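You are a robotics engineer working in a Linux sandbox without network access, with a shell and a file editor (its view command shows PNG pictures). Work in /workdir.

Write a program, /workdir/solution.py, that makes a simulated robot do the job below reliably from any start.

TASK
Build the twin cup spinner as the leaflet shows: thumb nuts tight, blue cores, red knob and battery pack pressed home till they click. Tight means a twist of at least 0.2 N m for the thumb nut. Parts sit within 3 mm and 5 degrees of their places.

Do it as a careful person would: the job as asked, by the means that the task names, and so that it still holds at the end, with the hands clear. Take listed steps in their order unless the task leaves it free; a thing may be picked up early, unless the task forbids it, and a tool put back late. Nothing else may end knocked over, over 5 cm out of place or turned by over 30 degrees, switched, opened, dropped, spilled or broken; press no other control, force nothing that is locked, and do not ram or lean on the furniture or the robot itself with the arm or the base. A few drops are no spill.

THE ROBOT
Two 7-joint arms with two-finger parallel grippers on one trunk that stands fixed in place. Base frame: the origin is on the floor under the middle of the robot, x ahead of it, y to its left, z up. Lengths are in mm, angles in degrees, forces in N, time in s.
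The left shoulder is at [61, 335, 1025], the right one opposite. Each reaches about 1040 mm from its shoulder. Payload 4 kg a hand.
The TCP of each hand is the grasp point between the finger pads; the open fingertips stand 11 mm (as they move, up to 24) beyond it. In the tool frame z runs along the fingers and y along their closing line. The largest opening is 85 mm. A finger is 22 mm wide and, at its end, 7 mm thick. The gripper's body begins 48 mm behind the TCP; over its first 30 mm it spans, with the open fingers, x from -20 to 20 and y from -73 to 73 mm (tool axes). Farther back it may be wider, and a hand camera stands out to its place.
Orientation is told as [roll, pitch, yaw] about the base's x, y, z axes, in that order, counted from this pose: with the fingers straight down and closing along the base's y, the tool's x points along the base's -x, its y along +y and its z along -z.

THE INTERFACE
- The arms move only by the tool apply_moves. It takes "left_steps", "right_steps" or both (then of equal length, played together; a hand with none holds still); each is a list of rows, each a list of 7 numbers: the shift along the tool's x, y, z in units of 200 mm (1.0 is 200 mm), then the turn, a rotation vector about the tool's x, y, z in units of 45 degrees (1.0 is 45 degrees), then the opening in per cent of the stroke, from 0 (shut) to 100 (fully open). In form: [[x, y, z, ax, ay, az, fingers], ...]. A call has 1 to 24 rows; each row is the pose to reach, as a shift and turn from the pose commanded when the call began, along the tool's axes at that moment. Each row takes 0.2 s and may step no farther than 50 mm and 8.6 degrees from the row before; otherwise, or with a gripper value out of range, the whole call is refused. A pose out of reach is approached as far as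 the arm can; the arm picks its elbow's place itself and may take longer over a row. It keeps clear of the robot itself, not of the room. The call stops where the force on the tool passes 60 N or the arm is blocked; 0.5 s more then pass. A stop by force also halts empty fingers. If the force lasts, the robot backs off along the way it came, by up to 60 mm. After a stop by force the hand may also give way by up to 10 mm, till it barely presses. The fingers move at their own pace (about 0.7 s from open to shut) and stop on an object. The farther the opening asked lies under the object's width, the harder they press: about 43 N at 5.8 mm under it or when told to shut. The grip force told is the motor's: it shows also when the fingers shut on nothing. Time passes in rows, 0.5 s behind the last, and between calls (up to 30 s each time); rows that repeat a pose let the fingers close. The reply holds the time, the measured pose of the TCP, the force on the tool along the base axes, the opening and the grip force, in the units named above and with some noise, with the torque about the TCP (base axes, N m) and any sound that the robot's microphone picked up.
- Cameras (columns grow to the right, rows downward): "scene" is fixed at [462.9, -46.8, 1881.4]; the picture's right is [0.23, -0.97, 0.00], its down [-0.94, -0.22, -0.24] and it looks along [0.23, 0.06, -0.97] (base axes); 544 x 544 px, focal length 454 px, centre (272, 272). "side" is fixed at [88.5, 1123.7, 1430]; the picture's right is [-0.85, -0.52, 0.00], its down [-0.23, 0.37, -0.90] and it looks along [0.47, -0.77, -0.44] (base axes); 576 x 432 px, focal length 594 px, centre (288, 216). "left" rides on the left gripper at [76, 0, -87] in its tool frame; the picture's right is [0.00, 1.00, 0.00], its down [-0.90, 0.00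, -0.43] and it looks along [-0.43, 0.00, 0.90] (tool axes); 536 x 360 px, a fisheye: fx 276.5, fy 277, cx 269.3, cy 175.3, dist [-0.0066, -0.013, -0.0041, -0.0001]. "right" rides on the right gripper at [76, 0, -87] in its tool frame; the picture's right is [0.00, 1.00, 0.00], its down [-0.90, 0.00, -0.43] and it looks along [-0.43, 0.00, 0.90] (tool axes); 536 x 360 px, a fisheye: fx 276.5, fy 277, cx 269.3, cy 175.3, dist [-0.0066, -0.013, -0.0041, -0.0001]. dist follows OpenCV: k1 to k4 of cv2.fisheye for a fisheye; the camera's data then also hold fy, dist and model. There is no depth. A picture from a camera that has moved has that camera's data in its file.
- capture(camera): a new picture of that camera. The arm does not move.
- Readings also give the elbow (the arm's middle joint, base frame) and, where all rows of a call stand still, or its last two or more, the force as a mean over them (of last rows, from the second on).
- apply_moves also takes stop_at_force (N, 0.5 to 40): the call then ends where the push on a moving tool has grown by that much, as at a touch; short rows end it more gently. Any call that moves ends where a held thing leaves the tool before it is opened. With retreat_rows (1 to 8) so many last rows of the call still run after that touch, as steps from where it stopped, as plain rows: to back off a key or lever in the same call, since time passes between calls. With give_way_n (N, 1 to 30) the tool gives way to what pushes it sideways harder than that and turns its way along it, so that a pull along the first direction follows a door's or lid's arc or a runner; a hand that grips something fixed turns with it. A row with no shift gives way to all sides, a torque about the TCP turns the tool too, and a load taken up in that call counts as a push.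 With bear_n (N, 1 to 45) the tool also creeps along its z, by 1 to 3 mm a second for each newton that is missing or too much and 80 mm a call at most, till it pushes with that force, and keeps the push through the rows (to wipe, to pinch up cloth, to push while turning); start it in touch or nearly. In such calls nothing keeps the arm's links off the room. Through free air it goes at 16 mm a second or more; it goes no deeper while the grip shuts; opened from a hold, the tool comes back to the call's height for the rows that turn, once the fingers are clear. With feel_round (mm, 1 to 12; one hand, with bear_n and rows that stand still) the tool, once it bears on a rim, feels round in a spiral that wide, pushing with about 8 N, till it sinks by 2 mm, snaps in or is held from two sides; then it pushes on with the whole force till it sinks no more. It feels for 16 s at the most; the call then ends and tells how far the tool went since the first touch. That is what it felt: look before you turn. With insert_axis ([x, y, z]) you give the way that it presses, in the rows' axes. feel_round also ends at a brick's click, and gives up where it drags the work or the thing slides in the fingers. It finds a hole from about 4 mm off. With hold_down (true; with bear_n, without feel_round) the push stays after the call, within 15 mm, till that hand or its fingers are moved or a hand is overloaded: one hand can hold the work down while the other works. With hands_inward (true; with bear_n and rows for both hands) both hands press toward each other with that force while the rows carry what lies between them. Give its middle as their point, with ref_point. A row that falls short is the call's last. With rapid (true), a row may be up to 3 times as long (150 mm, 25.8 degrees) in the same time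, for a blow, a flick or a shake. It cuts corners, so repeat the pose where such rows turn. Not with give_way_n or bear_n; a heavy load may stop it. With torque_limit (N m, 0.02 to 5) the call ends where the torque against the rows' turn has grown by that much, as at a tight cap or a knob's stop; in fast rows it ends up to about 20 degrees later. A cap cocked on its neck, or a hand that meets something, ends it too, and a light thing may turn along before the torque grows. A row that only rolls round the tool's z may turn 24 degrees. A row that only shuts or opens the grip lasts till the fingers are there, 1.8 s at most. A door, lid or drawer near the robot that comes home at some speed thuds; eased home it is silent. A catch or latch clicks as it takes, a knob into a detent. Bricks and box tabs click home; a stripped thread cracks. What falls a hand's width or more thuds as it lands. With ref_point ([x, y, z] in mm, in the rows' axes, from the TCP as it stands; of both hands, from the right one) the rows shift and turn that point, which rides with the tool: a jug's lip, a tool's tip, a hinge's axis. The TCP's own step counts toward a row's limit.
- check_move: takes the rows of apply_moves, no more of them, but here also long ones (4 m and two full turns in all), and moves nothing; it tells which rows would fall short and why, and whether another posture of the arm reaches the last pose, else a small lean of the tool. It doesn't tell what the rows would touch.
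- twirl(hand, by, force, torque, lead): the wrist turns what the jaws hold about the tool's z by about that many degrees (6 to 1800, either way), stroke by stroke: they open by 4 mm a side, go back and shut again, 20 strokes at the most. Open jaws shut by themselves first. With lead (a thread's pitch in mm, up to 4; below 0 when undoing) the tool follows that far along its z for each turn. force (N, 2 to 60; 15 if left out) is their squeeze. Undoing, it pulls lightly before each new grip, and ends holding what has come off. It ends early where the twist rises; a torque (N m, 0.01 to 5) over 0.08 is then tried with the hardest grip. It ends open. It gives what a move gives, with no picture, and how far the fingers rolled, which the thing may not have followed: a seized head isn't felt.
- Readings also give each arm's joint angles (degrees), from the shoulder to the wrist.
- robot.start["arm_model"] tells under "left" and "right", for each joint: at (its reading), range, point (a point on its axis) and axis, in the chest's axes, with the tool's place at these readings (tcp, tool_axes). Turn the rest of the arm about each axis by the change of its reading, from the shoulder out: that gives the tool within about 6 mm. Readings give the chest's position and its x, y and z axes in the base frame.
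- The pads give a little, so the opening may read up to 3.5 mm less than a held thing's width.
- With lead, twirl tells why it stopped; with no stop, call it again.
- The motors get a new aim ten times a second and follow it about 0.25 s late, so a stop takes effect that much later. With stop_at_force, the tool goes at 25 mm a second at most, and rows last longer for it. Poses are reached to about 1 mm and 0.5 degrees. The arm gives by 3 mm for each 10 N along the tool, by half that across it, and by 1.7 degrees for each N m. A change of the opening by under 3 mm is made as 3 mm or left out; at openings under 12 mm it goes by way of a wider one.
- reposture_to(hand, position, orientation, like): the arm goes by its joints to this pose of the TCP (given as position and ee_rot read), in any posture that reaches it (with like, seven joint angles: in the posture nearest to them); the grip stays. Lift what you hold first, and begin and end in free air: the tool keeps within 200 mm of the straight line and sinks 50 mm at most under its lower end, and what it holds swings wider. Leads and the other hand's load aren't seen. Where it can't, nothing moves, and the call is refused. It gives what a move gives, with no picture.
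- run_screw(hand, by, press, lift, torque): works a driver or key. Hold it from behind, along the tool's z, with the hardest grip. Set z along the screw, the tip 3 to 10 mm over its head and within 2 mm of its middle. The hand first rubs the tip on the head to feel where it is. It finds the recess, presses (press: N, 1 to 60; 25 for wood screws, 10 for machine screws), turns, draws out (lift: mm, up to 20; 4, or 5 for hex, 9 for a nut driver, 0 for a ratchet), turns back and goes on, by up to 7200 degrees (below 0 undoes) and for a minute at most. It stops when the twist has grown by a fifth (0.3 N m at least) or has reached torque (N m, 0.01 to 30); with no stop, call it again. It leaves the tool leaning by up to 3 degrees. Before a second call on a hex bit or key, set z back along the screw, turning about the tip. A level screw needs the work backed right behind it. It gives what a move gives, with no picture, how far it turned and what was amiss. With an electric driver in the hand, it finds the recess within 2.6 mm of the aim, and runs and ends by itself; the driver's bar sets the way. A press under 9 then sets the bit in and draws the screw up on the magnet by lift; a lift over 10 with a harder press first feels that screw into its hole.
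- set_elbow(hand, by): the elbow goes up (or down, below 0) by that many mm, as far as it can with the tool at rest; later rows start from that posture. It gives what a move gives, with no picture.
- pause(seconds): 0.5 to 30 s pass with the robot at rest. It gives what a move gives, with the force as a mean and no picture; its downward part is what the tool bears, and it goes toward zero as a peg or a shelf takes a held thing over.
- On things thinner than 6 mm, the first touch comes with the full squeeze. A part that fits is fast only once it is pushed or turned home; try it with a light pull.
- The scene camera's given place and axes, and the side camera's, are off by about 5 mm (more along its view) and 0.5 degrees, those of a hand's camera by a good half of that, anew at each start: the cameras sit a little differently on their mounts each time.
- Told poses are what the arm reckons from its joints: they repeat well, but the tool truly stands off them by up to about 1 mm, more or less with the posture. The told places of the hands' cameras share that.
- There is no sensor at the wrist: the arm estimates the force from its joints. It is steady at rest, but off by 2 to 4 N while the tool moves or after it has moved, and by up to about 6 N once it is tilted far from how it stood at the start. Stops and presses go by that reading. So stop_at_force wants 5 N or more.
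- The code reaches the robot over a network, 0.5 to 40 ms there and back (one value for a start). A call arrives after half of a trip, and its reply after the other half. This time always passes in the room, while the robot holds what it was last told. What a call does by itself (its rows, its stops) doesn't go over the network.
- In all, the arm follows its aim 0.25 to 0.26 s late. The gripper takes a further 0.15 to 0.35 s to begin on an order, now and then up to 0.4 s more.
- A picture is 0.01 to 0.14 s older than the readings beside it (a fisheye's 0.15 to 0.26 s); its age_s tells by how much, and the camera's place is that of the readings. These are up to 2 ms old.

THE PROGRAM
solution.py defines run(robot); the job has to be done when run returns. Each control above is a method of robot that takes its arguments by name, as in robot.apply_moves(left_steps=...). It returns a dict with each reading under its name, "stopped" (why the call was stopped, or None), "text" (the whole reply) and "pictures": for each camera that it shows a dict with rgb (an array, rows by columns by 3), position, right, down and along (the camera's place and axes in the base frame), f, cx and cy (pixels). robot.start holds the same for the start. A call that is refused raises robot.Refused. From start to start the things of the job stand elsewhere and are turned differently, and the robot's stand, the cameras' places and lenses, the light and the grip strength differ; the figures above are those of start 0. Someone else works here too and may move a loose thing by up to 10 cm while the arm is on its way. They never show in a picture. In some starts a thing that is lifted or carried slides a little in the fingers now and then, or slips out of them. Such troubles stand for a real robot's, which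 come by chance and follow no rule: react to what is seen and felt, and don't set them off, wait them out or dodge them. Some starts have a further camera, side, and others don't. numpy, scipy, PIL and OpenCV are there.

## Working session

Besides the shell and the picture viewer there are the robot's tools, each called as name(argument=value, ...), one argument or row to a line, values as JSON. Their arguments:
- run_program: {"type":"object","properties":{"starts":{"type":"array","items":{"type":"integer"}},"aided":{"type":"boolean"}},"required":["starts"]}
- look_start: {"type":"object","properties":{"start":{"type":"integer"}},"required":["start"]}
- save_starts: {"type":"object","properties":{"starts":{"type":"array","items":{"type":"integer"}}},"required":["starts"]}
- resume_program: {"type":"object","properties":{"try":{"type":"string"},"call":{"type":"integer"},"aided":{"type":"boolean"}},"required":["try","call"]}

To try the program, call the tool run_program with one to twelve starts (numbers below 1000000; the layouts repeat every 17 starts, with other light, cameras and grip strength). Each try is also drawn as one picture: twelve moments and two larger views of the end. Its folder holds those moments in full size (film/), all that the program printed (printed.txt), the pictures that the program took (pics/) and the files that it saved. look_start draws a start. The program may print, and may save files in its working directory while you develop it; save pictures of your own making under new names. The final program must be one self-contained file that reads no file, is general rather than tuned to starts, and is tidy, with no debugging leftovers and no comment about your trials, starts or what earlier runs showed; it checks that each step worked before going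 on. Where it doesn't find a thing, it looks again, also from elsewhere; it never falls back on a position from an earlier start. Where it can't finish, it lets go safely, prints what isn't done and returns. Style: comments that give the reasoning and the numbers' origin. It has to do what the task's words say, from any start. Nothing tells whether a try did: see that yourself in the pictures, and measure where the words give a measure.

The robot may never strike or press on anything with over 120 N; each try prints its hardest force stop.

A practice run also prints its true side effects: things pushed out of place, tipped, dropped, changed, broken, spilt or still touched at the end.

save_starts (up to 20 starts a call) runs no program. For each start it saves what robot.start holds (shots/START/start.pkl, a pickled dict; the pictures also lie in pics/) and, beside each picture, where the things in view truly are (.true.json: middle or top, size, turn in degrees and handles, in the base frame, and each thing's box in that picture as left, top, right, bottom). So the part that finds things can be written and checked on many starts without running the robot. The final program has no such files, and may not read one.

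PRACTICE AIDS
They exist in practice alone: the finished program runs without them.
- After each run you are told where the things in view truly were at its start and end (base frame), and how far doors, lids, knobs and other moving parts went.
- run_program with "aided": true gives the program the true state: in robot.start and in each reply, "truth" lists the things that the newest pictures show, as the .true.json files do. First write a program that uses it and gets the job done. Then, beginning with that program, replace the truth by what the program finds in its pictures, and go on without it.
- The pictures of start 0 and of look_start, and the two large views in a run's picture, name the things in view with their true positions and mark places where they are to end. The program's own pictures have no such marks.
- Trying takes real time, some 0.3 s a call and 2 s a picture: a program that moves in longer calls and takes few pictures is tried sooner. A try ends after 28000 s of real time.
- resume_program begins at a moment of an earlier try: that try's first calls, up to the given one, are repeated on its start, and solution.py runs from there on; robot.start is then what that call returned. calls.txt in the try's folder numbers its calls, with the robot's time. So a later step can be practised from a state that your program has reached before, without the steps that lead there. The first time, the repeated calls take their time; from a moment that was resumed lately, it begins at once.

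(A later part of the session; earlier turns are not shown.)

```bash
cd /workdir && cat src/g_bench.py src/i_seats.py
```

```text
# ---------------------------------------------------------------- the bench: what lies where, and getting about

# The hand camera is set at 25 degrees to the fingers, so with this lean it looks straight down.
LOOKING_DOWN = tool_axes(0, -25 * Y)
SURVEY = {"left": (450, 270, 90), "right": (-400, -225, -50)}


class Bench:
    """The arms and all that is known to lie on the table."""

    def __init__(self, robot):
        self.robot = robot
        self.arms = self.left, self.right = Arm(robot, "left"), Arm(robot, "right")
        self.scenery, self.loose = [], []
        self.work = [Body(kind, SHAPES[kind], np.eye(4)) for kind in ("plate", "base")]  # and the parts fitted so far
        self.doubted = []  # loose parts that have already given a false alarm
        self.clutter = np.zeros((0, 3))
        self.calibrated = False

    @property
    def known(self):
        return self.scenery + self.work + self.loose

    def others(self, *parts):
        return [body for body in self.known if body not in parts]

    @property
    def base(self):
        return self.work[0].frame

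    def set_base(self, frame):
        """Sets the work flat on the table at the frame's place and bearing."""
        change = pose([*frame[:2, 3], TABLE_TOP + PLATE_THICKNESS], yaw=bearing(frame[:3, 0])) @ inverse(self.base)
        for body in self.work:
            body.frame = change @ body.frame

    def ceiling(self):
        """The height above which the way is free: 14 mm over the guard, the tallest part, or whatever is taller."""
        held = [arm.load for arm in self.arms]
        return 14 + max([TABLE_TOP + 113] + [highest(body) for body in self.work + self.loose if body not in held])

    def raised(self, arm, frame):
        """The tool pose, lifted as far as it takes to bring the hand and its load above the ceiling."""
        low = lowest(Body("hand", hand_shape(round(min(arm.width, arm.opening)), True), frame))
        if arm.load:
            low = min(low, lowest(arm.load.at(frame @ arm.load_pose)))
        return shifted(frame, Z * max(self.ceiling() - low, 0))

    def rise(self, arm):
        if self.raised(arm, arm.frame)[2, 3] > arm.place[2] + 2:
            arm.move(self.raised(arm, arm.frame), pace=25)

    def travel(self, arm, goal, beside=False):
        """Goes to the ceiling over the goal. The other arm makes way first, unless this one is to work beside it."""
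        other = self.left if arm is self.right else self.right
        if not (beside or other.load):
            self.park(other)
        self.rise(arm)
        poses = [arm.within_reach(self.raised(arm, frame)) for frame in arm.way(self.raised(arm, goal))]
        drive({arm: bridged([arm.frame] + poses + poses[-1:])[1:]})

    def park(self, arm):
        if length(arm.place - arm.perch[:3, 3]) > 30:
            self.travel(arm, arm.perch, beside=True)

    def take_posture(self):
        """Elbows up, which keeps them off the walls, and wrists in the middle of their roll."""
        for arm in self.arms:
            arm.read(self.robot.reposture_to(hand=arm.name, position=arm.perch[:3, 3].tolist(),
                                             orientation=[0, 0, 179.9], like=[0, 20, 0, 90, 0, 70, 0]))

    def picture_table(self, offset):
        """Views of the whole table from both hands, a list for each, with the colour casts taken out."""
        cameras = []
        for arm in self.arms:
            arm.opening, sideways, views = WIDEST, SURVEY[arm.name], []
            for x, y in [(710, y) for y in sideways] + [(560, y) for y in sideways[::-1]]:
                self.travel(arm, pose(np.add([x, y, 920], offset), LOOKING_DOWN))
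                views.append(arm.look())
            arm.cast = np.median(np.vstack([view.table_hues() for view in views]), axis=0) - TABLE_TINT
            for view in views:
                view.cast = arm.cast
            cameras.append(views)
        return cameras

    def survey(self, offset):
        """Finds the table, the trays and the base, and forgets the loose parts that have moved. Returns the views."""
        cameras = self.picture_table(offset)
        views = sum(cameras, [])
        for camera in () if self.calibrated else cameras:
            seat_on_pads(camera)
        table = find_table(views)
        trays = find_boards("tray", 2, views, table)
        find_work(self.work, views, table)
        mounts = calibrate(cameras, [self.work] + [[tray] for tray in trays], [table] + trays + self.work)
        if not self.calibrated:
            self.left.mount, self.right.mount = mounts
            self.calibrated = True
        # A wall may stand at the table's end, which is some 345 mm from a tray's middle.
        for arm in self.arms:
            arm.wall = max(arm.side * tray.place[1] for tray in trays) + 335
        walls = [Body("wall", blocks(([0, 0, 0], [1200, 500 * arm.side, 2000])), pose(Y * arm.side * arm.wall))
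                 for arm in self.arms]
        cradles = [self.moved_along(body, trays) for body in self.scenery if body.kind == "cradle"]
        self.scenery = [table] + trays + walls + cradles
        self.loose = [part for part in self.loose if self.still_there(part, views)]
        return views

    def find_loose(self, wanted, views, anyhow):
        """Looks for the wanted kinds of part, with anyhow however they lie. Tells whether all are now known."""
        for kind in LOOKS:
            for _ in range(wanted.count(kind) - sum(part.kind == kind for part in self.loose)):
                part = find(kind, views, self.known)
                if anyhow and (part is None or support(part, facing(views, part, self.known), self.known) < 0.7):
                    part = find(kind, views, self.known, anyhow=True) or part
                if part:
                    part.views = facing(views, part, self.known)
                    self.loose.append(part)
                    self.note_cradle(part)
        self.clutter = find_clutter(views, self.known)
        return len(self.loose) >= len(wanted)

    def moved_along(self, cradle, trays):
        """The cradle, moved as its tray has been since the last survey."""
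        old_trays = [body for body in self.scenery if body.kind == "tray"]
        old = min(old_trays, key=lambda tray: length(tray.place - cradle.place))
        new = min(trays, key=lambda tray: length(tray.place - old.place))
        return cradle.at(nearest_twin("tray", new.frame, old.frame) @ inverse(old.frame) @ cradle.frame)

    def still_there(self, part, views):
        part.views = facing(views, part, self.known)
        lean = 0 if is_level(part) else 2
        refine([part], part.views, self.others(part), [2, 2, 0.3, lean, lean, 2])
        return support(part, part.views, self.known) > 0.62

    def note_cradle(self, part):
        above = lowest(part) - ground(part.centre[None], self.known)[0]
        if part.kind in CRADLES and abs(above - LOOKS[part.kind].cradle) < 3:
            self.scenery = [body for body in self.scenery if body.kind != "cradle" or body.gap(part.skin) > 1]
            self.scenery.append(Body("cradle", CRADLES[part.kind], part.frame))

    def review(self, part, views):
        """Fits a loose part to fresh close views, unless its neighbours hide it. Older ones help tell how it lies."""
        others = self.others(part)
        if len(edge_hits(part, views[-1:], others)) < 25:
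            return
        seen = settle(part, views + part.views[:2], others) if len(views) == 1 else part.at(part.frame)
        lean = 0 if is_level(seen) else 2
        refine([seen], views, others, [4, 4, 0.3, lean, lean, 3], [[4, 4, 0, 0, 0, 1]])
        # The arm errs differently in each posture, and the last one is nearest to that of the grip.
        refine([seen], views[-1:], others, [0.7, 0.7, 0, 0, 0, 0], reaches=(2, 1.5))
        if shows(views[-1], seen, others):
            part.frame = right_way_up(seen, views[-1]) if part.kind == "battery" else seen.frame
        else:
            self.doubt(part)

    def doubt(self, part):
        """Calls for a new look at the table. If that has already shown the part in its old place, it is trusted."""
        if part not in self.doubted:
            self.doubted.append(part)
            raise Trouble(f"the {part.kind} is not where it was seen")

    def check_neighbours(self, part, view):
        """A part that has left its place nearby may now stand in the hand's way."""
        for other in self.loose:
            if other is not part and other.gap(part.skin, 150) < 150:
                hits = edge_hits(other, [view], self.known)
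                if len(hits) > 30 and hits.mean() < 0.3 and colour_share(view, other, self.known) < 0.3:
                    self.doubt(other)

    def sight_work(self, view, plays=()):
        """Fits the work to a view; plays are the freedoms that some of its parts have on their own.

        The work's height and tilt are left a little free to take up the arm's own error in this posture.
        """
        self.set_base(self.base)
        whole = Freedom([5, 5, 0.8, 0.12, 0.12, 2], self.work, [self.base] * len(self.work))
        pairs = [(view, body) for body in self.work]
        search(pairs, whole, [5, 5, 0, 0, 0, 1.5], self.known)
        fit(pairs, [whole], self.known, (3, 2))
        for play in plays:
            search([(view, part) for part, _ in play.members], play, [2 * play.sigma[0], 0, 0, 0, 0, 0], self.known)
        fit(pairs, [whole, *plays], self.known, (2, 1.5))
        if joint_support(self.work, [view], self.known) < 0.42:
            raise Trouble("the base is not where it was seen")

    def sight_load(self, arm, view):
        """Fits the held part to a view. It can slide and swing between the pads, and hardly move across them.

        Mostly it is where it was taken, and a slip has to show clearly before it is believed; above all one
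        along the line of sight, which changes nothing in the picture but the part's size.
        """
        pads, others, options = arm.frame @ pose(Z * (tip_reach(arm.width) - 10)), self.others(arm.load), []
        sideways, _, ahead = arm.frame[:3, :3].T @ (pads[:3, 3] - view.place)
        line_of_sight = pads @ pose(axes=turn(Y * np.degrees(np.arctan2(sideways, ahead))))
        for frame, slide, sink, swing, par in ((line_of_sight, 1, 0.3, 0.6, 0.45), (pads, 0.5, 6, 3, 0.55),
                                               (pads, 4, 4, 5, 0.63), (pads, 12, 12, 15, 0.66)):
            part = arm.load.at(arm.frame @ arm.taken_pose)
            slip = Freedom([slide, 0.4, sink, 0.4, swing, 0.5], [part], [frame])
            search([(view, part)], slip, [slide, 0, sink, 0, swing, 0], others)
            fit([(view, part)], [slip], others)
            options.append((evidence(part, [view], others, par), frame is pads, part))
        _, slipped, part = max(options, key=lambda option: option[0])
        if shows(view, part, others):
            arm.note_load(part.frame, slipped)
        elif colour_share(view, arm.load, others) < 0.6:
            raise Trouble(f"the {part.kind} is not seen in the hand")

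    def close_in(self, arm, goal):
        """The last stretch to a grip, slowly and ready to stop."""
        touched = arm.feel(arm.way(goal, pace=6), 10)
        if length(arm.place - goal[:3, 3]) > 3.5:
            raise Trouble("the fingers met something on their way in")
        if touched:
            arm.move(backed(arm.frame, 1.5))

    def take(self, part, plan, locate):
        """Takes hold of the part, which locate fits to fresh views on the way.

        Returns False if the part lies so much otherwise than thought that it needs a new plan.
        """
        arm, thought = plan.arm, part.at(part.frame)
        arm.opening = WIDEST
        self.travel(arm, backed(part.frame @ plan.grip, STANDOFF))
        views = [arm.look()]
        locate(part, views)
        self.check_neighbours(part, views[0])
        part.frame = nearest_twin(part.kind, part.frame, thought.frame)
        if length(part.centre - thought.centre) > 5 or length(turn_vector(inverse(part.frame) @ thought.frame)) > 8:
            part.views = views + part.views[:1]
            return False
        arm.opening = plan.take_opening
        arm.move(backed(part.frame @ plan.grip, STANDOFF), pace=BRISK, rest=1)
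        locate(part, views + [arm.look()])
        self.close_in(arm, part.frame @ plan.grip)
        arm.grip(0)
        if not plan.width - 4 < arm.width < plan.width + 2:
            raise Trouble(f"the fingers closed on {arm.width:.0f} mm, which is not the {part.kind}")
        # The pads centre the part between them; along them it sits as the hand came to stand.
        short = carry(inverse(arm.frame), (part.frame @ plan.grip)[:3, 3]) * [1, 0, 1]
        arm.load, arm.taken_at, arm.taken_width = part, arm.frame, arm.width
        arm.note_load(arm.frame @ pose(short) @ inverse(plan.grip))
        return True

    def lift(self, arm):
        """Eases the load off what it lies on, so that neither is dragged along by a quick start."""
        arm.move(shifted(arm.frame, 15 * Z), pace=5)

    def let_go(self, arm, opening):
        """Opens the fingers a little and draws them out along their length."""
        arm.load = None
        arm.grip(opening)
        arm.move(backed(arm.frame, STANDOFF), pace=10)

    def set_down(self, arm, goal, opening):
        """Stands the held part down at goal, by touch."""
        part = arm.load
        self.travel(arm, goal @ inverse(arm.load_pose))
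        self.sight_load(arm, arm.look())
        tool = nearest_twin(part.kind, goal, part.frame) @ inverse(arm.load_pose)
        arm.move(shifted(tool, 25 * Z), pace=BRISK)
        arm.feel(arm.way(shifted(tool, 4 * Z), pace=6) + [shifted(tool, z * Z) for z in spread(-3, 3, 1)[::-1]], 6)
        self.let_go(arm, opening)
        part.views = []
        if ROUND.get(part.kind) != 0:  # Those that roll may have gone into a cradle.
            part.frame = lowered(levelled(part), self.known).frame


def is_level(body):
    return np.abs(body.frame[2, :3]).max() > 0.9999


def nearest_twin(kind, frame, like):
    """Among the poses that a part can't tell from frame, the one turned least from like."""
    if kind in ROUND:
        old, new = like[:3, ROUND[kind]], frame[:3, ROUND[kind]]
        return pose(frame[:3, 3], turn(unit(np.cross(old, new)) * angle_between(old, new)) @ like[:3, :3])
    return min(twins(kind, frame), key=lambda twin: length(turn_vector(inverse(twin) @ like)))


# ---------------------------------------------------------------- where the parts go

HOVER = 16.0  # A part is first lined up this far before it engages.
MOST_TRIES = 3


class Seat:
    """A part's place, on the base or on a host part, and the way in to it.

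    The part engages entry mm before its place, and slides freely till it is short mm from it.
    """

    def __init__(self, kind, place, entry, way=-Z, host=None, short=0.0):
        self.kind, self.place, self.entry, self.way, self.host, self.short = kind, place, entry, way, host, short
        self.clicks = kind in ("core", "battery", "knob")
        self.slack = {"pan": 3 * (X + Y), "arbor": 3 * X}.get(kind, 0)  # how far it may lie off the seat's line
        self.part, self.done, self.clicked, self.riders, self.tries = None, False, False, [], 0
        if host:
            host.riders.append(self)

    @property
    def is_open(self):
        """Whether it is still to be worked on. A part that sits in it and can't be set right is left at last."""
        return not self.done and not (self.part and self.tries >= MOST_TRIES)

    def attach(self, bench, part):
        """Counts the part to the work, although it may not be home or fast yet."""
        bench.loose = [other for other in bench.loose if other is not part]
        bench.work.append(part)
        self.part, self.done = part, False

    def detach(self, bench):
        bench.work.remove(self.part)
        self.part, self.done = None, False

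    def arms(self, bench):
        """The arms that may fit the part. The right hand is needed at the far end of a core's arbor."""
        return [bench.left] if self.kind == "core" else bench.arms

    def frame(self, bench):
        if self.host:
            return nearest_twin(self.host.kind, self.host.part.frame, bench.base) @ pose(self.place)
        return bench.base @ pose(self.place)

    def direction(self, bench):
        return self.frame(bench)[:3, :3] @ self.way

    def plays(self, bench):
        """How the host can move with what rides on it: an arbor has 2 mm of end play, the motor under 1 mm."""
        if not self.host:
            return []
        parts = [seat.part for seat in [self.host, *self.host.riders] if seat.part]
        sigma = [2, 0.4, 0.2, 0, 0.2, 0.4] if self.host.kind == "arbor" else [0.5, 0.5, 0.3, 0, 0, 1]
        return [Freedom(sigma, parts, [pose(parts[0].place, bench.base[:3, :3])] * len(parts))]

    def in_line(self, bench, part, back=0.0):
        """The part's pose when it is in line with this seat and back mm short of it."""
        return shifted(nearest_twin(self.kind, self.frame(bench), part.frame), -back * self.direction(bench))

    def tool(self, bench, arm, back=0.0):
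        return self.in_line(bench, arm.load, back) @ inverse(arm.load_pose)

    def left_to_go(self, bench, part):
        return (self.frame(bench)[:3, 3] - part.place) @ self.direction(bench)

    def is_near(self, bench, part, most_left, most_aside, most_turn):
        left = self.left_to_go(bench, part)
        off = inverse(self.in_line(bench, part, left)) @ part.frame
        return -6 < left < most_left and length(off[:3, 3]) < most_aside and length(turn_vector(off)) < most_turn

    def engages(self, bench, part):
        """Whether the part is already on its way in, where it can only go on or back."""
        return self.is_near(bench, part, self.entry - 2, 6, 10)

    def is_home(self, bench, but_for=0.0):
        """The task allows 3 mm and 5 degrees; the rest of that is left for the camera's error."""
        return self.is_near(bench, self.part, 2 + but_for, 2.7, 4)


def leaflet():
    """The seats in the leaflet's order; of two alike the far one comes first, while the way to it is free."""
    sides = (1, -1)
    arbors = [Seat("arbor", (ARBOR_X, side * ARBOR_Y, ARBOR_Z), 20) for side in sides]
    motor = Seat("motor", (MOTOR_X, 0, 0), 17)
    return [
        *(Seat("pan", (PAN_X, side * ARBOR_Y, 0), 2.8) for side in sides),
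        *(Seat("block", (x, 0, 0), STUD_TOP) for x in BLOCK_X),
        *arbors,
        *(Seat("bar", (x, 0, BLOCK_TOP), STUD_TOP - BLOCK_TOP) for x in BLOCK_X),
        *(Seat("nut", (x, side * STUD_Y, BAR_TOP), STUD_TOP - BAR_TOP, short=6.2) for x in BLOCK_X for side in sides),
        *(Seat("gear", (85.6, 0, 0), 25.5, -X, arbor) for arbor in arbors),
        *(Seat("core", (-72, 0, 0), 41, X, arbor, short=1) for arbor in arbors),
        Seat("battery", (*BATTERY_XY, 0), SOCKET_TOP, short=5),
        motor,
        Seat("knob", (0, 0, MOTOR_TOP + 2.2), 9.2, host=motor, short=1.2),
        Seat("guard", (GUARD_X, 0, 0), 16),
    ]
```

```bash
cd /workdir && cat src/e_arms.py src/f_grips.py; cat f.sh lg.sh; cat dev/job.py
```

```text
# ---------------------------------------------------------------- the arms

UPPER_ARM, FOREARM, HAND = 420.8, 314.4, 309.0  # from robot.start["arm_model"]
LONGEST_REACH = 718.0  # Shoulder to wrist; the stretched arm measures 735, but follows badly near that.
FINGERS_DOWN = np.diag([1.0, -1.0, -1.0])  # with the camera on the far side, where the wrist's roll is centred
FAST, BRISK = 45.0, 14.0  # mm a row: above everything, and down among the parts
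TURN_PER_ROW = 7.8


def tool_axes(roll, lean=(0, 0, 0)):
    """The tool's axes with its camera at the bearing roll, then leant by a level turn vector."""
    return turn(lean) @ turn(Z * roll) @ FINGERS_DOWN


def lean_and_roll(frame):
    lean = unit(np.cross(-Z, frame[:3, 2])) * angle_between(-Z, frame[:3, 2])
    return lean, bearing(turn(-lean) @ frame[:3, 0])


def backed(frames, by):
    """Tool poses drawn back along their fingers."""
    return frames @ pose(-by * Z)


def bridged(poses):
    """The poses with more between them wherever a step is too long for a row."""
    out = poses[:1]
    for start, end in zip(poses, poses[1:]):
        step = inverse(start) @ end
        count = int(max(length(step[:3, 3]) / (FAST + 1), length(turn_vector(step)) / (TURN_PER_ROW + 0.2))) + 1
        out += [start @ pose(step[:3, 3] * t, turn(turn_vector(step) * t)) for t in np.arange(1, count + 1) / count]
    return out


class Arm:
    """One arm: its readings, its reach, its camera and what it holds."""

    def __init__(self, robot, name):
        self.robot, self.name = robot, name
        self.side = 1 if name == "left" else -1
        self.shoulder = np.add(robot.start["chest position"], [61, 335 * self.side, 0.3])
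        self.perch = pose([440, 400 * self.side, 1175], FINGERS_DOWN)  # where it waits
        self.wall = 560.0  # how far to its side a wall may stand; the survey tells better
        self.mount, self.cast = np.eye(4), np.zeros(2)
        self.opening = WIDEST
        self.load = self.load_pose = None  # the held part, and its pose in the tool as last seen
        self.taken_at = self.taken_width = self.taken_pose = None  # the tool's pose, opening and load_pose when taken
        self.heard_click = False
        self.read(robot.start)

    def read(self, reply):
        axes = Rotation.from_euler("xyz", reply[self.name + "_ee_rot"], degrees=True).as_matrix()
        self.frame = pose(reply[self.name + "_position"], axes @ np.diag([-1.0, 1.0, -1.0]))
        self.width = float(np.clip(reply[self.name + "_gripper_width"], 0, WIDEST))
        self.elbow_room = self.wall - self.side * reply[self.name + "_elbow"][1] - 50  # The arm is 100 mm thick.
        self.heard_click |= any(sound in str(reply.get("heard")) for sound in ("snap", "click"))
        if self.load:
            self.load.frame = self.frame @ self.load_pose
        return reply

    @property
    def place(self):
        return self.frame[:3, 3]

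    def note_load(self, frame, lasting=True):
        self.load.frame, self.load_pose = frame, inverse(self.frame) @ frame
        if lasting:
            self.taken_pose = self.load_pose

    def hand(self, whole=False):
        return Body("hand", hand_shape(round(self.width), whole), self.frame)

    def posture(self, frames):
        """For tool poses, with the elbow up: the wrist's distance from the shoulder, its bend and its roll."""
        x, z = frames[..., :3, 0], frames[..., :3, 2]
        span = frames[..., :3, 3] - HAND * z - self.shoulder
        far, along = np.linalg.norm(span, axis=-1, keepdims=True), unit(span)
        cosine = np.clip((far ** 2 + FOREARM ** 2 - UPPER_ARM ** 2) / (2 * far * FOREARM), -1, 1)
        forearm = along * cosine - unit(Z - along * along[..., 2:]) * np.sqrt(1 - cosine ** 2)
        hinge = unit(np.cross(forearm, z))
        bend = np.degrees(np.arccos(np.clip((forearm * z).sum(-1), -1, 1)))
        return far[..., 0], bend, np.degrees(np.arctan2((x * hinge).sum(-1), (x * np.cross(z, hinge)).sum(-1)))

    def effort(self, frames, slack=0.0):
        """How awkward tool poses are, about 1 for each thing that is. Out of the joints' ranges it is infinite."""
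        far, bend, roll = self.posture(frames)
        lean = np.degrees(np.arccos(np.clip(-frames[..., 2, 2], -1, 1)))
        fine = (far < LONGEST_REACH + slack) & (far > 330) & (bend > 18) & (bend < 110) & (np.abs(roll) < 150)
        # This far across, the hand still passes 50 mm clear of the other one on its perch.
        fine &= backed(frames, HAND)[..., 1, 3] * self.side > -200
        cost = (lean / 30) ** 2 + (roll / 140) ** 4 + (np.maximum(far - 695, 0) / 25) ** 2
        return np.where(fine & (lean < 52), cost + (np.maximum(35 - bend, 0) / 12) ** 2, np.inf)

    def way(self, *stops, pace=FAST):
        """Rows from here through the stops. The wrist rolls the way round that keeps it off its end stops."""
        poses, start = [], self.frame
        for stop in stops:
            ends = []
            for frame in (start, stop):
                lean, roll = lean_and_roll(frame)
                centred = bearing(frame[:3, 3] - HAND * frame[:3, 2] - self.shoulder) + self.posture(frame)[2]
                ends.append(np.concatenate([frame[:3, 3], lean, [centred + wrapped(roll - centred)]]))
            change = ends[1] - ends[0]
            count = int(max(length(change[:3]) / pace, length(change[3:]) / TURN_PER_ROW)) + 1
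            # The arm cuts corners unless it is given a row's time to catch up.
            poses += poses[-1:] + [pose(at[:3], tool_axes(at[6], at[3:6]))
                                   for at in np.linspace(ends[0], ends[1], count + 1)[1:]]
            start = stop
        return bridged([self.frame] + poses)[1:]

    def miss(self, frame):
        """How far the tool is from a pose; 1 stands for 4 mm or 2.5 degrees."""
        step = inverse(self.frame) @ frame
        return max(length(step[:3, 3]) / 4, length(turn_vector(step)) / 2.5)

    def within_reach(self, frame):
        """The tool pose, drawn level toward the shoulder as far as the wrist needs."""
        span = frame[:3, 3] - HAND * frame[:3, 2] - self.shoulder
        most = np.sqrt((LONGEST_REACH + 7) ** 2 - span[2] ** 2)
        return shifted(frame, -unit(span * [1, 1, 0]) * max(length(span[:2]) - most, 0))

    def safe_rows(self, poses):
        """How many of the poses can follow in one call before the elbow might reach the wall.

        The arm lets its elbow drift sideways as the tool moves: by up to half of the wrist's way and a millimetre
        a degree, and faster when the wrist is nearly straight. An elbow that has come near the wall is raised first.
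        """
        if self.elbow_room < 100:
            self.read(self.robot.set_elbow(hand=self.name, by=150))
        frames = np.array([self.frame] + poses)
        ways = np.linalg.norm(np.diff(backed(frames, HAND)[:, :3, 3], axis=0), axis=1)
        turns = [length(turn_vector(inverse(start) @ end)) for start, end in zip(frames, frames[1:])]
        drift = np.cumsum((0.45 * ways + turns) * np.maximum(45 / (self.posture(frames[1:])[1] + 1), 1))
        return max(int((drift < self.elbow_room).sum()), 2)

    def rows(self, poses):
        steps = [inverse(self.frame) @ frame for frame in poses]
        share = float(np.clip(100 * self.opening / WIDEST, 0, 100))
        return [[*(step[:3, 3] / 200).tolist(), *(turn_vector(step) / 45).tolist(), share] for step in steps]

    def move(self, *stops, pace=FAST, rest=0):
        poses = self.way(*stops, pace=pace)
        drive({self: poses + poses[-1:] * rest})

    def feel(self, poses, force):
        """Moves through the poses till the push has grown by the force; tells whether it has."""
        return any(play({self: poses[first:first + 24]}, stop_at_force=force) for first in range(0, len(poses), 24))

    def grip(self, opening):
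        self.opening = opening
        play({self: [self.frame]})

    def look(self):
        return View(self.robot.capture(camera=self.name)["pictures"][self.name], self.mount, self.hand(), self.cast)


def play(ways, **options):
    """One call with a list of poses for each arm. Tells why it was stopped, if it was."""
    robot = next(iter(ways)).robot
    reply = robot.apply_moves(**{arm.name + "_steps": arm.rows(poses) for arm, poses in ways.items()}, **options)
    for arm in ways:
        arm.read(reply)
    return reply["stopped"]


def drive(ways):
    """Plays each arm's list of poses, all at once; an arm that is through first waits at its end."""
    count = max(len(poses) for poses in ways.values())
    ways = {arm: poses + poses[-1:] * (count - len(poses)) for arm, poses in ways.items()}
    last = 0
    while True:
        # Each call begins with the last pose of the one before, which the arm may have lagged behind.
        first = last
        last = first + min(arm.safe_rows(poses[first:first + 24]) for arm, poses in ways.items()) - 1
        parts = {arm: poses[first:last + 1] for arm, poses in ways.items()}
        stopped, ends = play(parts), {arm: poses[-1:] * 2 for arm, poses in parts.items()}
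        if not stopped and 1 < max(arm.miss(poses[0]) for arm, poses in ends.items()) < 3:
            stopped = play(ends)  # An arm that shifts its elbow on the way arrives late.
        if stopped:
            raise Trouble(f"a move was stopped: {stopped}")
        if max(arm.miss(poses[0]) for arm, poses in ends.items()) > 1.2:
            raise Trouble("an arm fell short of a pose")
        if last >= count - 1:
            return


# ---------------------------------------------------------------- choosing a grip

# Where a part can be pinched: a point midway between the pads, the closing line (None: any line across the part's
# round axis), the width there, how far the fingertips go past the point, and a cost for being second best.
# The pinches that cost 3 serve for parts that have fallen flat.
PINCHES = {
    "pan": [((0, 0, 13), Y, 55.6, 6, 0), ((49, 0, 13), X, 2.5, 6, 2.5), ((-49, 0, 13), X, 2.5, 6, 2.5),
            ((0, 26.5, 13), unit(Y - 0.057 * Z), 2.5, 6, 2), ((0, -26.5, 13), unit(Y + 0.057 * Z), 2.5, 6, 2)],
    "block": [((0, 0, 45), X, 13.8, 9, 0), ((0, 0, 51), Y, 72.7, -0.5, 3), ((0, 0, 30.15), Z, 60.3, 5, 3)],
    "arbor": [((13.5, 0, 0), None, 15.8, 6, 0), ((-42, 0, 0), None, 15.8, 6, 0.3)],
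    "bar": [((0, y, 3.85), X, 13.9, past, abs(y) / 40 + cost)
            for past, cost in ((6, 0), (1, 3)) for y in (0, 24, -24, 48, -48)] + [((0, 0, 3.85), Z, 7.7, 2, 3)],
    "nut": [((0, 0, 9), None, 25.3, 5.5, 0)],
    "gear": [((8.5, 0, 0), None, 62.5, 6, 0), ((22.5, 0, 0), None, 25.9, 6, 0.5)],
    "core": [((-28, 0, 0), None, 55.9, 7, 0)],
    "battery": [((0, 0, 21), Y, 47.6, 6, 0), ((0, 0, 21), X, 31.8, 6, 0.2), ((0, 0, 20), Z, 39.6, 5, 1)],
    "motor": [((0, 0, 56), Y, 41.6, 8, 0), ((0, 0, 65), X, 41.6, 7, 1.5)],
    "knob": [((0, 0, 8), None, 24.6, 5, 0)],
    "guard": [((0, 0, 97.5), X, 13.4, 6, 0), ((0, 87.9, 35), Y, 15.8, 5, 3), ((0, -87.9, 35), Y, 15.8, 5, 3)],
    "stud": [((0, 0, STUD_TOP - 14), None, 5.8, 9, 0), ((0, 0, STUD_TOP - 6), None, 5.8, 5, 2)],
}
STANDOFF = 35.0  # The fingers come in along their length from this far back.


@functools.lru_cache(maxsize=None)
def grips(kind):
    """Every way to hold a kind of part: the tool's poses in the part's axes, the widths and the costs."""
    frames, widths, costs = [], [], []
    for centre, closing, width, past, cost in PINCHES[kind]:
        if closing is None:
            axis = np.eye(3)[ROUND[kind]]
            lines, step = [turn(axis * angle) @ np.roll(axis, 1) for angle in range(0, 360, 10)], 10
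        else:
            axis, lines, step = unit(np.cross(closing, np.roll(np.rint(closing), 1))), [closing, -closing], 5
        for line in lines:
            for along in turn(np.outer(range(0, 360, step), line)) @ axis:
                axes = np.stack([np.cross(line, along), line, along], 1)
                # Fingers that slant across a low part have to hold it with their lower corner, to clear the table.
                slant = kind in ("nut", "knob") and 0.6 < abs(along[2]) < 0.8
                for shallower, aside in itertools.product(*([(0, 2, 4, 6), (0, 6, -6)] if slant else [(0, 2, 4), [0]])):
                    frames.append(pose(centre, axes) @ pose([aside, 0, past - shallower - tip_reach(width)]))
                    widths.append(width)
                    costs.append(cost + 0.3 * (shallower + abs(aside)))
    return np.array(frames), np.array(widths), np.array(costs)


def twins(kind, frame):
    """The poses in which a part is the same as in this one."""
    if kind in ROUND:
        return [frame @ pose(axes=turn(np.eye(3)[ROUND[kind]] * angle)) for angle in range(0, 360, 10)]
    return [frame, frame @ pose(yaw=180)] if kind in TWOFOLD else [frame]


def lowest(body):
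    return body.corners[:, 2].min()


def highest(body):
    return body.corners[:, 2].max()


class Room:
    """Tells how much room the hand has among some bodies."""

    PLENTY = 7.0

    def __init__(self, bodies):
        self.bodies, self.memory = bodies, {}
        self.cloud = np.vstack([np.zeros((0, 3))] + [body.skin for body in bodies
                                                     if body.kind not in ("table", "wall", "tray", "plate")])

    def around(self, frame, opening):
        key = (np.rint(frame * 50).astype(int).tobytes(), round(opening))
        if key not in self.memory:
            # The hand's corners find flat faces, and the bodies' skins find edges and pins.
            hand = Body("hand", hand_shape(round(opening), True), frame)
            corners = hand.corners
            self.memory[key] = min([hand.gap(self.cloud, self.PLENTY)]
                                   + [body.gap(corners, self.PLENTY) for body in self.bodies])
        return self.memory[key]

    def opening(self, frames, width, gaps):
        """The cost for lack of room at these poses, and the opening that shares the room best with the part."""
        best = (-np.inf, 0)
        for gap in gaps:
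            opening = float(np.clip(width + 2 * gap, 13, WIDEST))
            room = min(self.around(frame, opening) for frame in frames)
            best = max(best, (min(room, gap, self.around(frames[0], width)), opening))
            if room >= gap or room < -4:
                break
        return (max(gaps[0] - best[0], 0) / 4) ** 2 + 1 / best[0] if best[0] > 0.7 else np.inf, best[1]


class Plan:
    """How a part gets to a goal: by which arm and grip, with what openings to take it and to let it go."""

    def __init__(self, cost, arm, grip, width, goal, take_opening, release_opening):
        self.cost, self.arm, self.grip, self.width, self.goal = cost, arm, grip, width, goal
        self.take_opening, self.release_opening = take_opening, release_opening


def clears_ground(frames, widths, bodies):
    """For many tool poses at once, whether the lower corner of each fingertip stays off the table and the boards."""
    x, y, z, place = np.moveaxis(frames[..., :3, :], -1, 0)
    corner = place + z * tip_reach(widths)[:, None] - 11 * x * np.sign(x[..., 2:])
    tips = np.stack([corner + side * y * widths[:, None] / 2 for side in (-1, 1)])
    return (tips[..., 2] > ground(tips.reshape(-1, 3), bodies).reshape(tips.shape[:-1]) + 0.7).all(0)


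def plan_carry(part, goals, arms, others, ceiling, lead_in=np.zeros(3), most_lean=52, camera_side=np.zeros(3)):
    """The cheapest way to take a part and set it at one of the goals; None if there is none.

    The part comes to its goal from lead_in away, with the tool leaning by most_lean at the most and,
    if it can be, with the camera toward camera_side.
    """
    frames, widths, costs = grips(part.kind)
    goals, takes = np.array(goals), part.frame @ frames
    keep = np.any([np.isfinite(arm.effort(takes)) for arm in arms], axis=0) & clears_ground(takes, widths, others)
    keep &= (goals[:, 2, :3] @ frames[:, :3, 2].T).min(0) <= -np.cos(np.radians(most_lean))
    if not keep.any():
        return None
    frames, widths, costs = frames[keep], widths[keep], costs[keep]
    takes, sets = part.frame @ frames, goals[:, None] @ frames
    rises = [pose(Z * (ceiling - lowest(part))), pose(lead_in * [1, 1, 0] + Z * (ceiling - lowest(part.at(goals[0]))))]
    totals, possible = [], (-sets[..., 2, 2] >= np.cos(np.radians(most_lean))) & clears_ground(sets, widths, others)
    for arm in arms:
        total = costs + arm.effort(takes) + 1.5 * arm.effort(sets) - sets[..., :3, 0] @ camera_side
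        total += np.abs(arm.posture(takes)[2] - arm.posture(sets)[2]) / 200
        total += np.abs(arm.posture(takes)[2] - arm.posture(arm.frame)[2]) / 300
        fine = np.isfinite(arm.effort(rises[0] @ takes, 7) + arm.effort(rises[1] @ sets, 7))
        totals.append(np.where(fine & possible, total, np.inf))
    totals, room, itself, best = np.array(totals), Room(others), Room([part]), None
    for index in np.argsort(totals, axis=None):
        arm, goal, n = np.unravel_index(index, totals.shape)
        cost = totals[arm, goal, n]
        if cost >= (best.cost if best else np.inf) or len(room.memory) > 1500:
            break
        cramped, take_opening = room.opening([takes[n], backed(takes[n], STANDOFF)], widths[n], (7, 5, 3.5, 2.5))
        if cost + cramped >= (best.cost if best else np.inf) or itself.around(takes[n], take_opening) < 0.7:
            continue
        cost += cramped
        cramped, release_opening = room.opening([sets[goal, n], shifted(sets[goal, n], lead_in)], widths[n], (4, 2.5))
        if cost + cramped < (best.cost if best else np.inf):
            best = Plan(cost + cramped, arms[arm], frames[n], widths[n], goals[goal], take_opening, release_opening)
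    return best
sed -n "$2" runs/$1/log.txt | grep -v '^  view' | sed 's/stopped in row/row/; s/ (right hand)//; s/ (left hand)//; s/; the commanded pose is now the measured one//; s/  */ /g' | cut -c1-${3:-170}
# compact log: lg.sh run_dir_prefix [from-pattern] [to-pattern] [width]
f=$(ls -d /workdir/runs/$1*|head -1)/log.txt
grep -v -E '^  view|^review|^work|^load|^plan|reposture' $f | grep -v -E '^  #[0-9]+ t[0-9]+ [0-9]+ [lr]  .* w [0-9.]+ $' | awk '/^--- stock/{s=1} /^--- (seat|SETB)/{s=0} !(s&&/^(measure|TROUBLE in measure|   [a-z])/)' | sed -n "/${2:-.}/,/${3:-XXXX}/p" | sed 's/stopped in row/row/; s/ (right hand)//; s/ (left hand)//; s/; the commanded pose is now the measured one//; s/  */ /g' | cut -c1-${4:-200}
# args: state path or -, then options
_run,_Bench,_leaflet=run,Bench,leaflet
def run(robot):
    global JOB,SEATS,Bench,leaflet
    spy=Spy(robot);b=JOB=_Bench(spy);SEATS=_leaflet();Bench=lambda r:b;leaflet=lambda:SEATS
    def done(pre,r,t,b,s):
        if s.done: save_state(b,str(SEATS.index(s)))
    for f in ('fit_part','tighten'): wrap(None,f,lambda b,s:log('--- seat',SEATS.index(s),s.kind),done)
    wrap(None,'bring_base',None,lambda *a:save_state(b,'base'))
    wrap(None,'take_stock',lambda *a:log('--- stock'),lambda *a:save_state(b,'stock%d'%spy.n))
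    wrap(None,'free_hands',lambda *a:log('--- SETBACK',sys.exc_info()[1],'@',' '.join(f.name for f in traceback.extract_tb(sys.exc_info()[2]) if f.name not in ('g','run'))))
    try:
        if ARGS[0]!='-':
            load_state(b,'/workdir/runs/'+ARGS[0])
            if 'stock' not in ARGS:
                b.take_posture=lambda:b.__dict__.pop('take_posture');ts=take_stock
                globals()['take_stock']=lambda *a:globals().update(take_stock=ts)
        _run(spy)
    except Exception: log(traceback.format_exc());print(traceback.format_exc())
```

```bash
cd /workdir && grep -n -E '^--- ' runs/041_start31/log.txt | cut -c1-170; sh f.sh 041_start31 '1690,1790p' 200
```

```text
3:--- stock
85:--- seat 0 pan
124:--- seat 1 pan
161:--- seat 2 block
202:--- seat 3 block
240:--- seat 4 arbor
279:--- seat 5 arbor
316:--- seat 6 bar
365:--- SETBACK an arm fell short of a pose @ build fit_part let_go move drive
371:--- stock
419:--- seat 6 bar
515:--- SETBACK the bar is held up 9.0 mm short @ build fit_part insert
525:--- stock
573:--- seat 6 bar
581:--- SETBACK the bar is not where it was seen @ build fit_part fetch take review doubt
585:--- stock
633:--- seat 6 bar
673:--- seat 7 bar
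735:--- seat 8 nut
775:--- seat 8 nut
819:--- seat 9 nut
857:--- seat 9 nut
901:--- seat 10 nut
938:--- seat 10 nut
982:--- seat 11 nut
995:--- SETBACK a move was stopped: stopped in row 4 (left hand): the held thing left the tool; the commanded pose is now the measured one @ build fit_part travel rise mo
1001:--- stock
1054:--- seat 11 nut
1092:--- seat 11 nut
1136:--- seat 12 gear
1188:--- seat 13 gear
1225:--- seat 14 core
1285:--- seat 15 core
1344:--- seat 16 battery
1388:--- SETBACK the battery is not where it was seen @ build fit_part fetch take review doubt
1392:--- stock
1443:--- seat 16 battery
1573:--- seat 17 motor
1624:--- seat 18 knob
1664:--- seat 19 guard
1702:--- stock
1751:--- seat 1 pan
1755:--- SETBACK the fingers can't get at the pan @ build fit_part take_in_place
1759:--- stock
1807:--- seat 1 pan
1811:--- SETBACK the fingers can't get at the pan @ build fit_part take_in_place
1816:--- stock
1865:--- seat 1 pan
1869:--- SETBACK the fingers can't get at the pan @ build fit_part take_in_place
1874:--- stock
work [603.02 82.31 755.93] y-89.6 t0.0 moved [0.03 0.19 0.22] [ 0. 0.01 -0.1 ] 0.82/1272 0.6s
load guard moved (tool axes) [-0.17 -0.14 -0. ] [ 0.08 -0.1 -0.11] 0.77/66 0.2s
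measure guard left 0.23 [ 0.04 -0.31 0. ] [ 0.08 0.07 -0.13] 0.77/66
sight guard left 0.23 [ 0.04 -0.31 0. ] [ 0.08 0.07 -0.13]
 #955 t1762 1 r 599.8 7.3 873.2 | 0.1 15.2 -179.5 F -1.3 -0.3 0.9 w 20.8 
 #956 t1764 4 r 590.3 7.2 906.7 | 0.1 15.2 -179.5 F -1.3 1.0 -0.3 w 20.8 
 #957 t1766 3 r 590.3 7.2 906.8 | 0.1 15.2 -179.5 F -1.3 1.0 -0.6 w 85.1 
work [602.93 82.1 756.2 ] y-89.5 t0.0 moved [ 0.21 -0.1 0.27] [-0.04 0.04 0.09] 0.78/1862 0.7s
measure guard left 0.04 [-0.11 -0.22 0. ] [ 0.06 -0.46 -0.22] 0.79/184
=== STATE 19 call 958 t 1766 real 3986
--- stock
 #959 t1770 13 r 440.9 -399.8 1176.0 | 0.0 -0.1 -179.7 F -0.5 0.0 0.3 w 85.1 
 #960 t1772 9 l 720.5 420.2 949.2 | -0.1 24.9 179.8 F 0.9 0.0 0.1 w 85.1 
 #962 t1774 6 l 719.9 239.5 950.7 | 0.1 24.9 -180.0 F -0.6 -0.7 3.2 w 85.1 
 #964 t1776 5 l 720.5 60.9 949.9 | -0.1 25.2 -179.9 F 0.5 0.6 1.8 w 85.1 
 #966 t1779 5 l 570.0 59.2 950.1 | 0.1 24.7 -179.9 F 0.1 -0.2 2.7 w 85.1 
 #968 t1780 6 l 570.0 240.1 950.4 | -0.2 25.2 179.9 F 1.9 0.8 1.0 w 85.1 
 #970 t1782 5 l 570.1 420.3 949.6 | 0.3 25.2 -179.7 F -0.9 0.9 0.3 w 85.1 
 #972 t1784 7 l 441.0 399.9 1175.3 | 0.0 -0.2 180.0 F 0.1 0.2 0.7 w 85.1 
 #973 t1787 10 r 720.5 -431.9 949.4 | 0.2 24.8 179.8 F 0.1 1.5 0.1 w 85.1 
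 #975 t1788 5 r 719.2 -254.6 950.9 | 0.0 25.1 -179.9 F 1.0 0.7 0.5 w 85.1 
 #977 t1790 5 r 720.2 -79.5 949.4 | 0.0 25.0 -179.9 F 0.5 0.6 -0.2 w 85.1 
 #979 t1791 5 r 569.6 -80.0 950.0 | -0.1 25.1 -179.8 F 1.3 0.3 -1.0 w 85.1 
 #981 t1793 5 r 569.5 -255.5 950.2 | 0.0 25.1 179.7 F -0.4 0.4 -0.7 w 85.1 
 #983 t1794 5 r 569.4 -429.9 950.1 | 0.0 25.0 179.7 F 0.3 1.3 0.0 w 85.1 
measure pan left 0.03 [ 0.29 -0.9 0. ] [0.01 0.22 0.28] 0.68/27
measure pan left 5.19 [ 1.31 -1.34 -0. ] [ 0.01 -0.13 0.14] 0.70/46
measure block left 0.04 [ 0.3 -0.29 0. ] [ 0.04 -0.04 -0.16] 0.81/76
measure block left 0.03 [0.01 0.66 0. ] [0.09 0.29 0.02] 0.70/36
measure arbor left -0.15 [1.54 0.19 0.07] [-0. 0.01 0.02] 0.78/117
measure arbor left -0.01 [ 1.71 -0.04 -0.01] [0. 0.07 0.37] 0.80/102
measure bar left 0.01 [-0.22 0.07 0. ] [ 0.02 -0.06 -0.13] 0.83/114
measure bar left 0.03 [-0.2 0.13 -0. ] [-0. 0.05 -0.05] 0.85/110
measure nut left 0.02 [0.23 0.1 0. ] [-0.01 0.04 -0. ] 0.86/88
measure nut left 0.03 [0.11 0.04 0. ] [-0.06 0.13 0. ] 0.77/91
measure nut left 0.01 [0.28 0.1 0. ] [-0.01 0.04 -0. ] 0.78/78
measure nut left 0.03 [0.39 0.18 0. ] [-0.04 -0.06 0. ] 0.79/89
measure gear left -0.17 [-0. -0.12 0.02] [-0. -0.08 0.07] 0.45/40
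measure gear left -0.13 [ 0. -0.12 -0.05] [0. 0.08 0.14] 0.79/122
measure core left 0.23 [-0. -0.01 -0.4 ] [ 0. -0.1 0.02] 0.88/188
measure core left 0.12 [ 0. -0.21 -0.14] [ 0. -0.22 -0.1 ] 0.78/186
measure battery left -0.01 [ 0.01 -0.11 0. ] [-0.05 -0.02 -0.38] 0.46/46
measure motor left 0.01 [-0. 0.18 0. ] [ 0.23 -0.01 -0.13] 0.75/109
measure knob left -0.03 [-0.18 0.1 0. ] [ 0.03 -0.06 -0. ] 0.87/80
measure guard left 0.10 [-0.62 -0.48 0. ] [-0.03 -0.21 -0.14] 0.79/259
survey 0s base [602.9 82.46 756.2 ] y-89.5 t0.0
=== STATE stock984 call 984 t 1794 real 4051
--- seat 1 pan
plan pan NONE 7.5s
plan pan NONE 8.9s
TROUBLE in fit_part the fingers can't get at the pan
--- SETBACK the fingers can't get at the pan @ build fit_part take_in_place
 #986 t1828 7 r 440.9 -401.2 1175.6 | 0.1 -0.3 -179.8 F -0.1 1.1 1.2 w 85.1 
 #987 t1829 reposture_to l 441.0 399.8 1175.1 | 0.1 -0.3 180.0 F 0.3 0.1 0.9 w 85.1 
 #988 t1832 reposture_to r 439.9 -400.0 1174.9 | 0.0 -0.3 -179.9 F -0.2 -0.5 -0.4 w 85.1 
--- stock
 #989 t1834 9 l 665.4 449.6 925.7 | -0.3 25.1 179.5 F 0.2 -0.5 1.6 w 85.1 
 #991 t1836 5 l 666.7 270.7 926.5 | 0.1 25.2 -180.0 F 1.0 1.4 2.1 w 85.1 
 #993 t1838 6 l 665.1 89.4 925.3 | 0.0 24.9 -179.6 F 1.5 -0.3 -0.2 w 85.1 
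 #995 t1840 5 l 515.0 90.9 924.7 | 0.1 25.1 180.0 F 0.0 -0.2 2.3 w 85.1 
 #997 t1841 5 l 515.4 269.9 925.3 | 0.1 25.1 179.9 F 0.8 0.3 0.9 w 85.1 
 #999 t1843 6 l 514.7 449.6 925.2 | -0.1 25.0 179.9 F 0.1 -1.0 0.4 w 85.1 
 #1001 t1845 7 l 440.0 399.2 1174.9 | 0.0 0.0 -179.8 F 0.5 0.8 0.3 w 85.1 
 #1002 t1848 9 r 666.6 -400.8 926.3 | -0.1 25.1 179.7 F -0.4 1.1 -0.6 w 85.1 
 #1004 t1849 5 r 664.8 -225.1 925.1 | 0.1 25.2 -179.9 F 0.4 1.1 1.1 w 85.1 
 #1006 t1851 5 r 665.3 -50.0 924.9 | 0.1 25.2 -179.9 F 0.8 2.4 -0.3 w 85.1 
 #1008 t1853 5 r 514.7 -50.1 925.3 | 0.0 25.0 -180.0 F 0.0 1.6 0.0 w 85.1 
 #1010 t1854 5 r 514.5 -224.4 925.0 | -0.1 25.0 180.0 F 0.0 0.6 0.6 w 85.1 
 #1012 t1856 5 r 514.9 -399.8 924.6 | -0.1 25.0 -180.0 F -1.0 1.0 -1.4 w 85.1 
measure pan left 0.02 [-0.34 -1.13 0. ] [-0. -0.02 -0.32] 0.70/94
measure pan left 0.98 [-0.37 -0.67 0. ] [-0.03 -0. -0.38] 0.77/46
measure block left 0.05 [ 0.32 -0.42 -0. ] [ 0.05 -0.09 -0.1 ] 0.65/35
measure block left 0.01 [ 0.01 0.51 -0. ] [-0.05 0.18 0.05] 0.74/48
measure arbor left -0.11 [-1.98 0.31 0.11] [0. 0.09 0.1 ] 0.70/84
measure arbor left -0.01 [1.31 0.09 0.02] [-0. 0.02 0.32] 0.79/95
```

```bash
cd /workdir && grep -n -E '^--- ' runs/041_start32/log.txt | cut -c1-170
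```

```text
3:--- stock
89:--- seat 0 pan
127:--- seat 1 pan
225:--- SETBACK the pan is held up 2.6 mm short @ build fit_part insert
235:--- stock
283:--- seat 1 pan
321:--- seat 2 block
374:--- seat 3 block
424:--- seat 4 arbor
469:--- seat 5 arbor
506:--- seat 6 bar
560:--- seat 7 bar
634:--- seat 8 nut
675:--- seat 8 nut
719:--- seat 9 nut
757:--- seat 9 nut
801:--- seat 10 nut
839:--- seat 10 nut
883:--- seat 11 nut
920:--- seat 11 nut
967:--- seat 12 gear
1005:--- seat 13 gear
1044:--- seat 14 core
1104:--- seat 15 core
1163:--- seat 16 battery
1241:--- SETBACK the fingers closed on 50 mm, which is not the battery @ build fit_part fetch take
1248:--- stock
1296:--- seat 16 battery
1703:--- seat 17 motor
1741:--- seat 18 knob
1781:--- seat 19 guard
1819:--- stock
```

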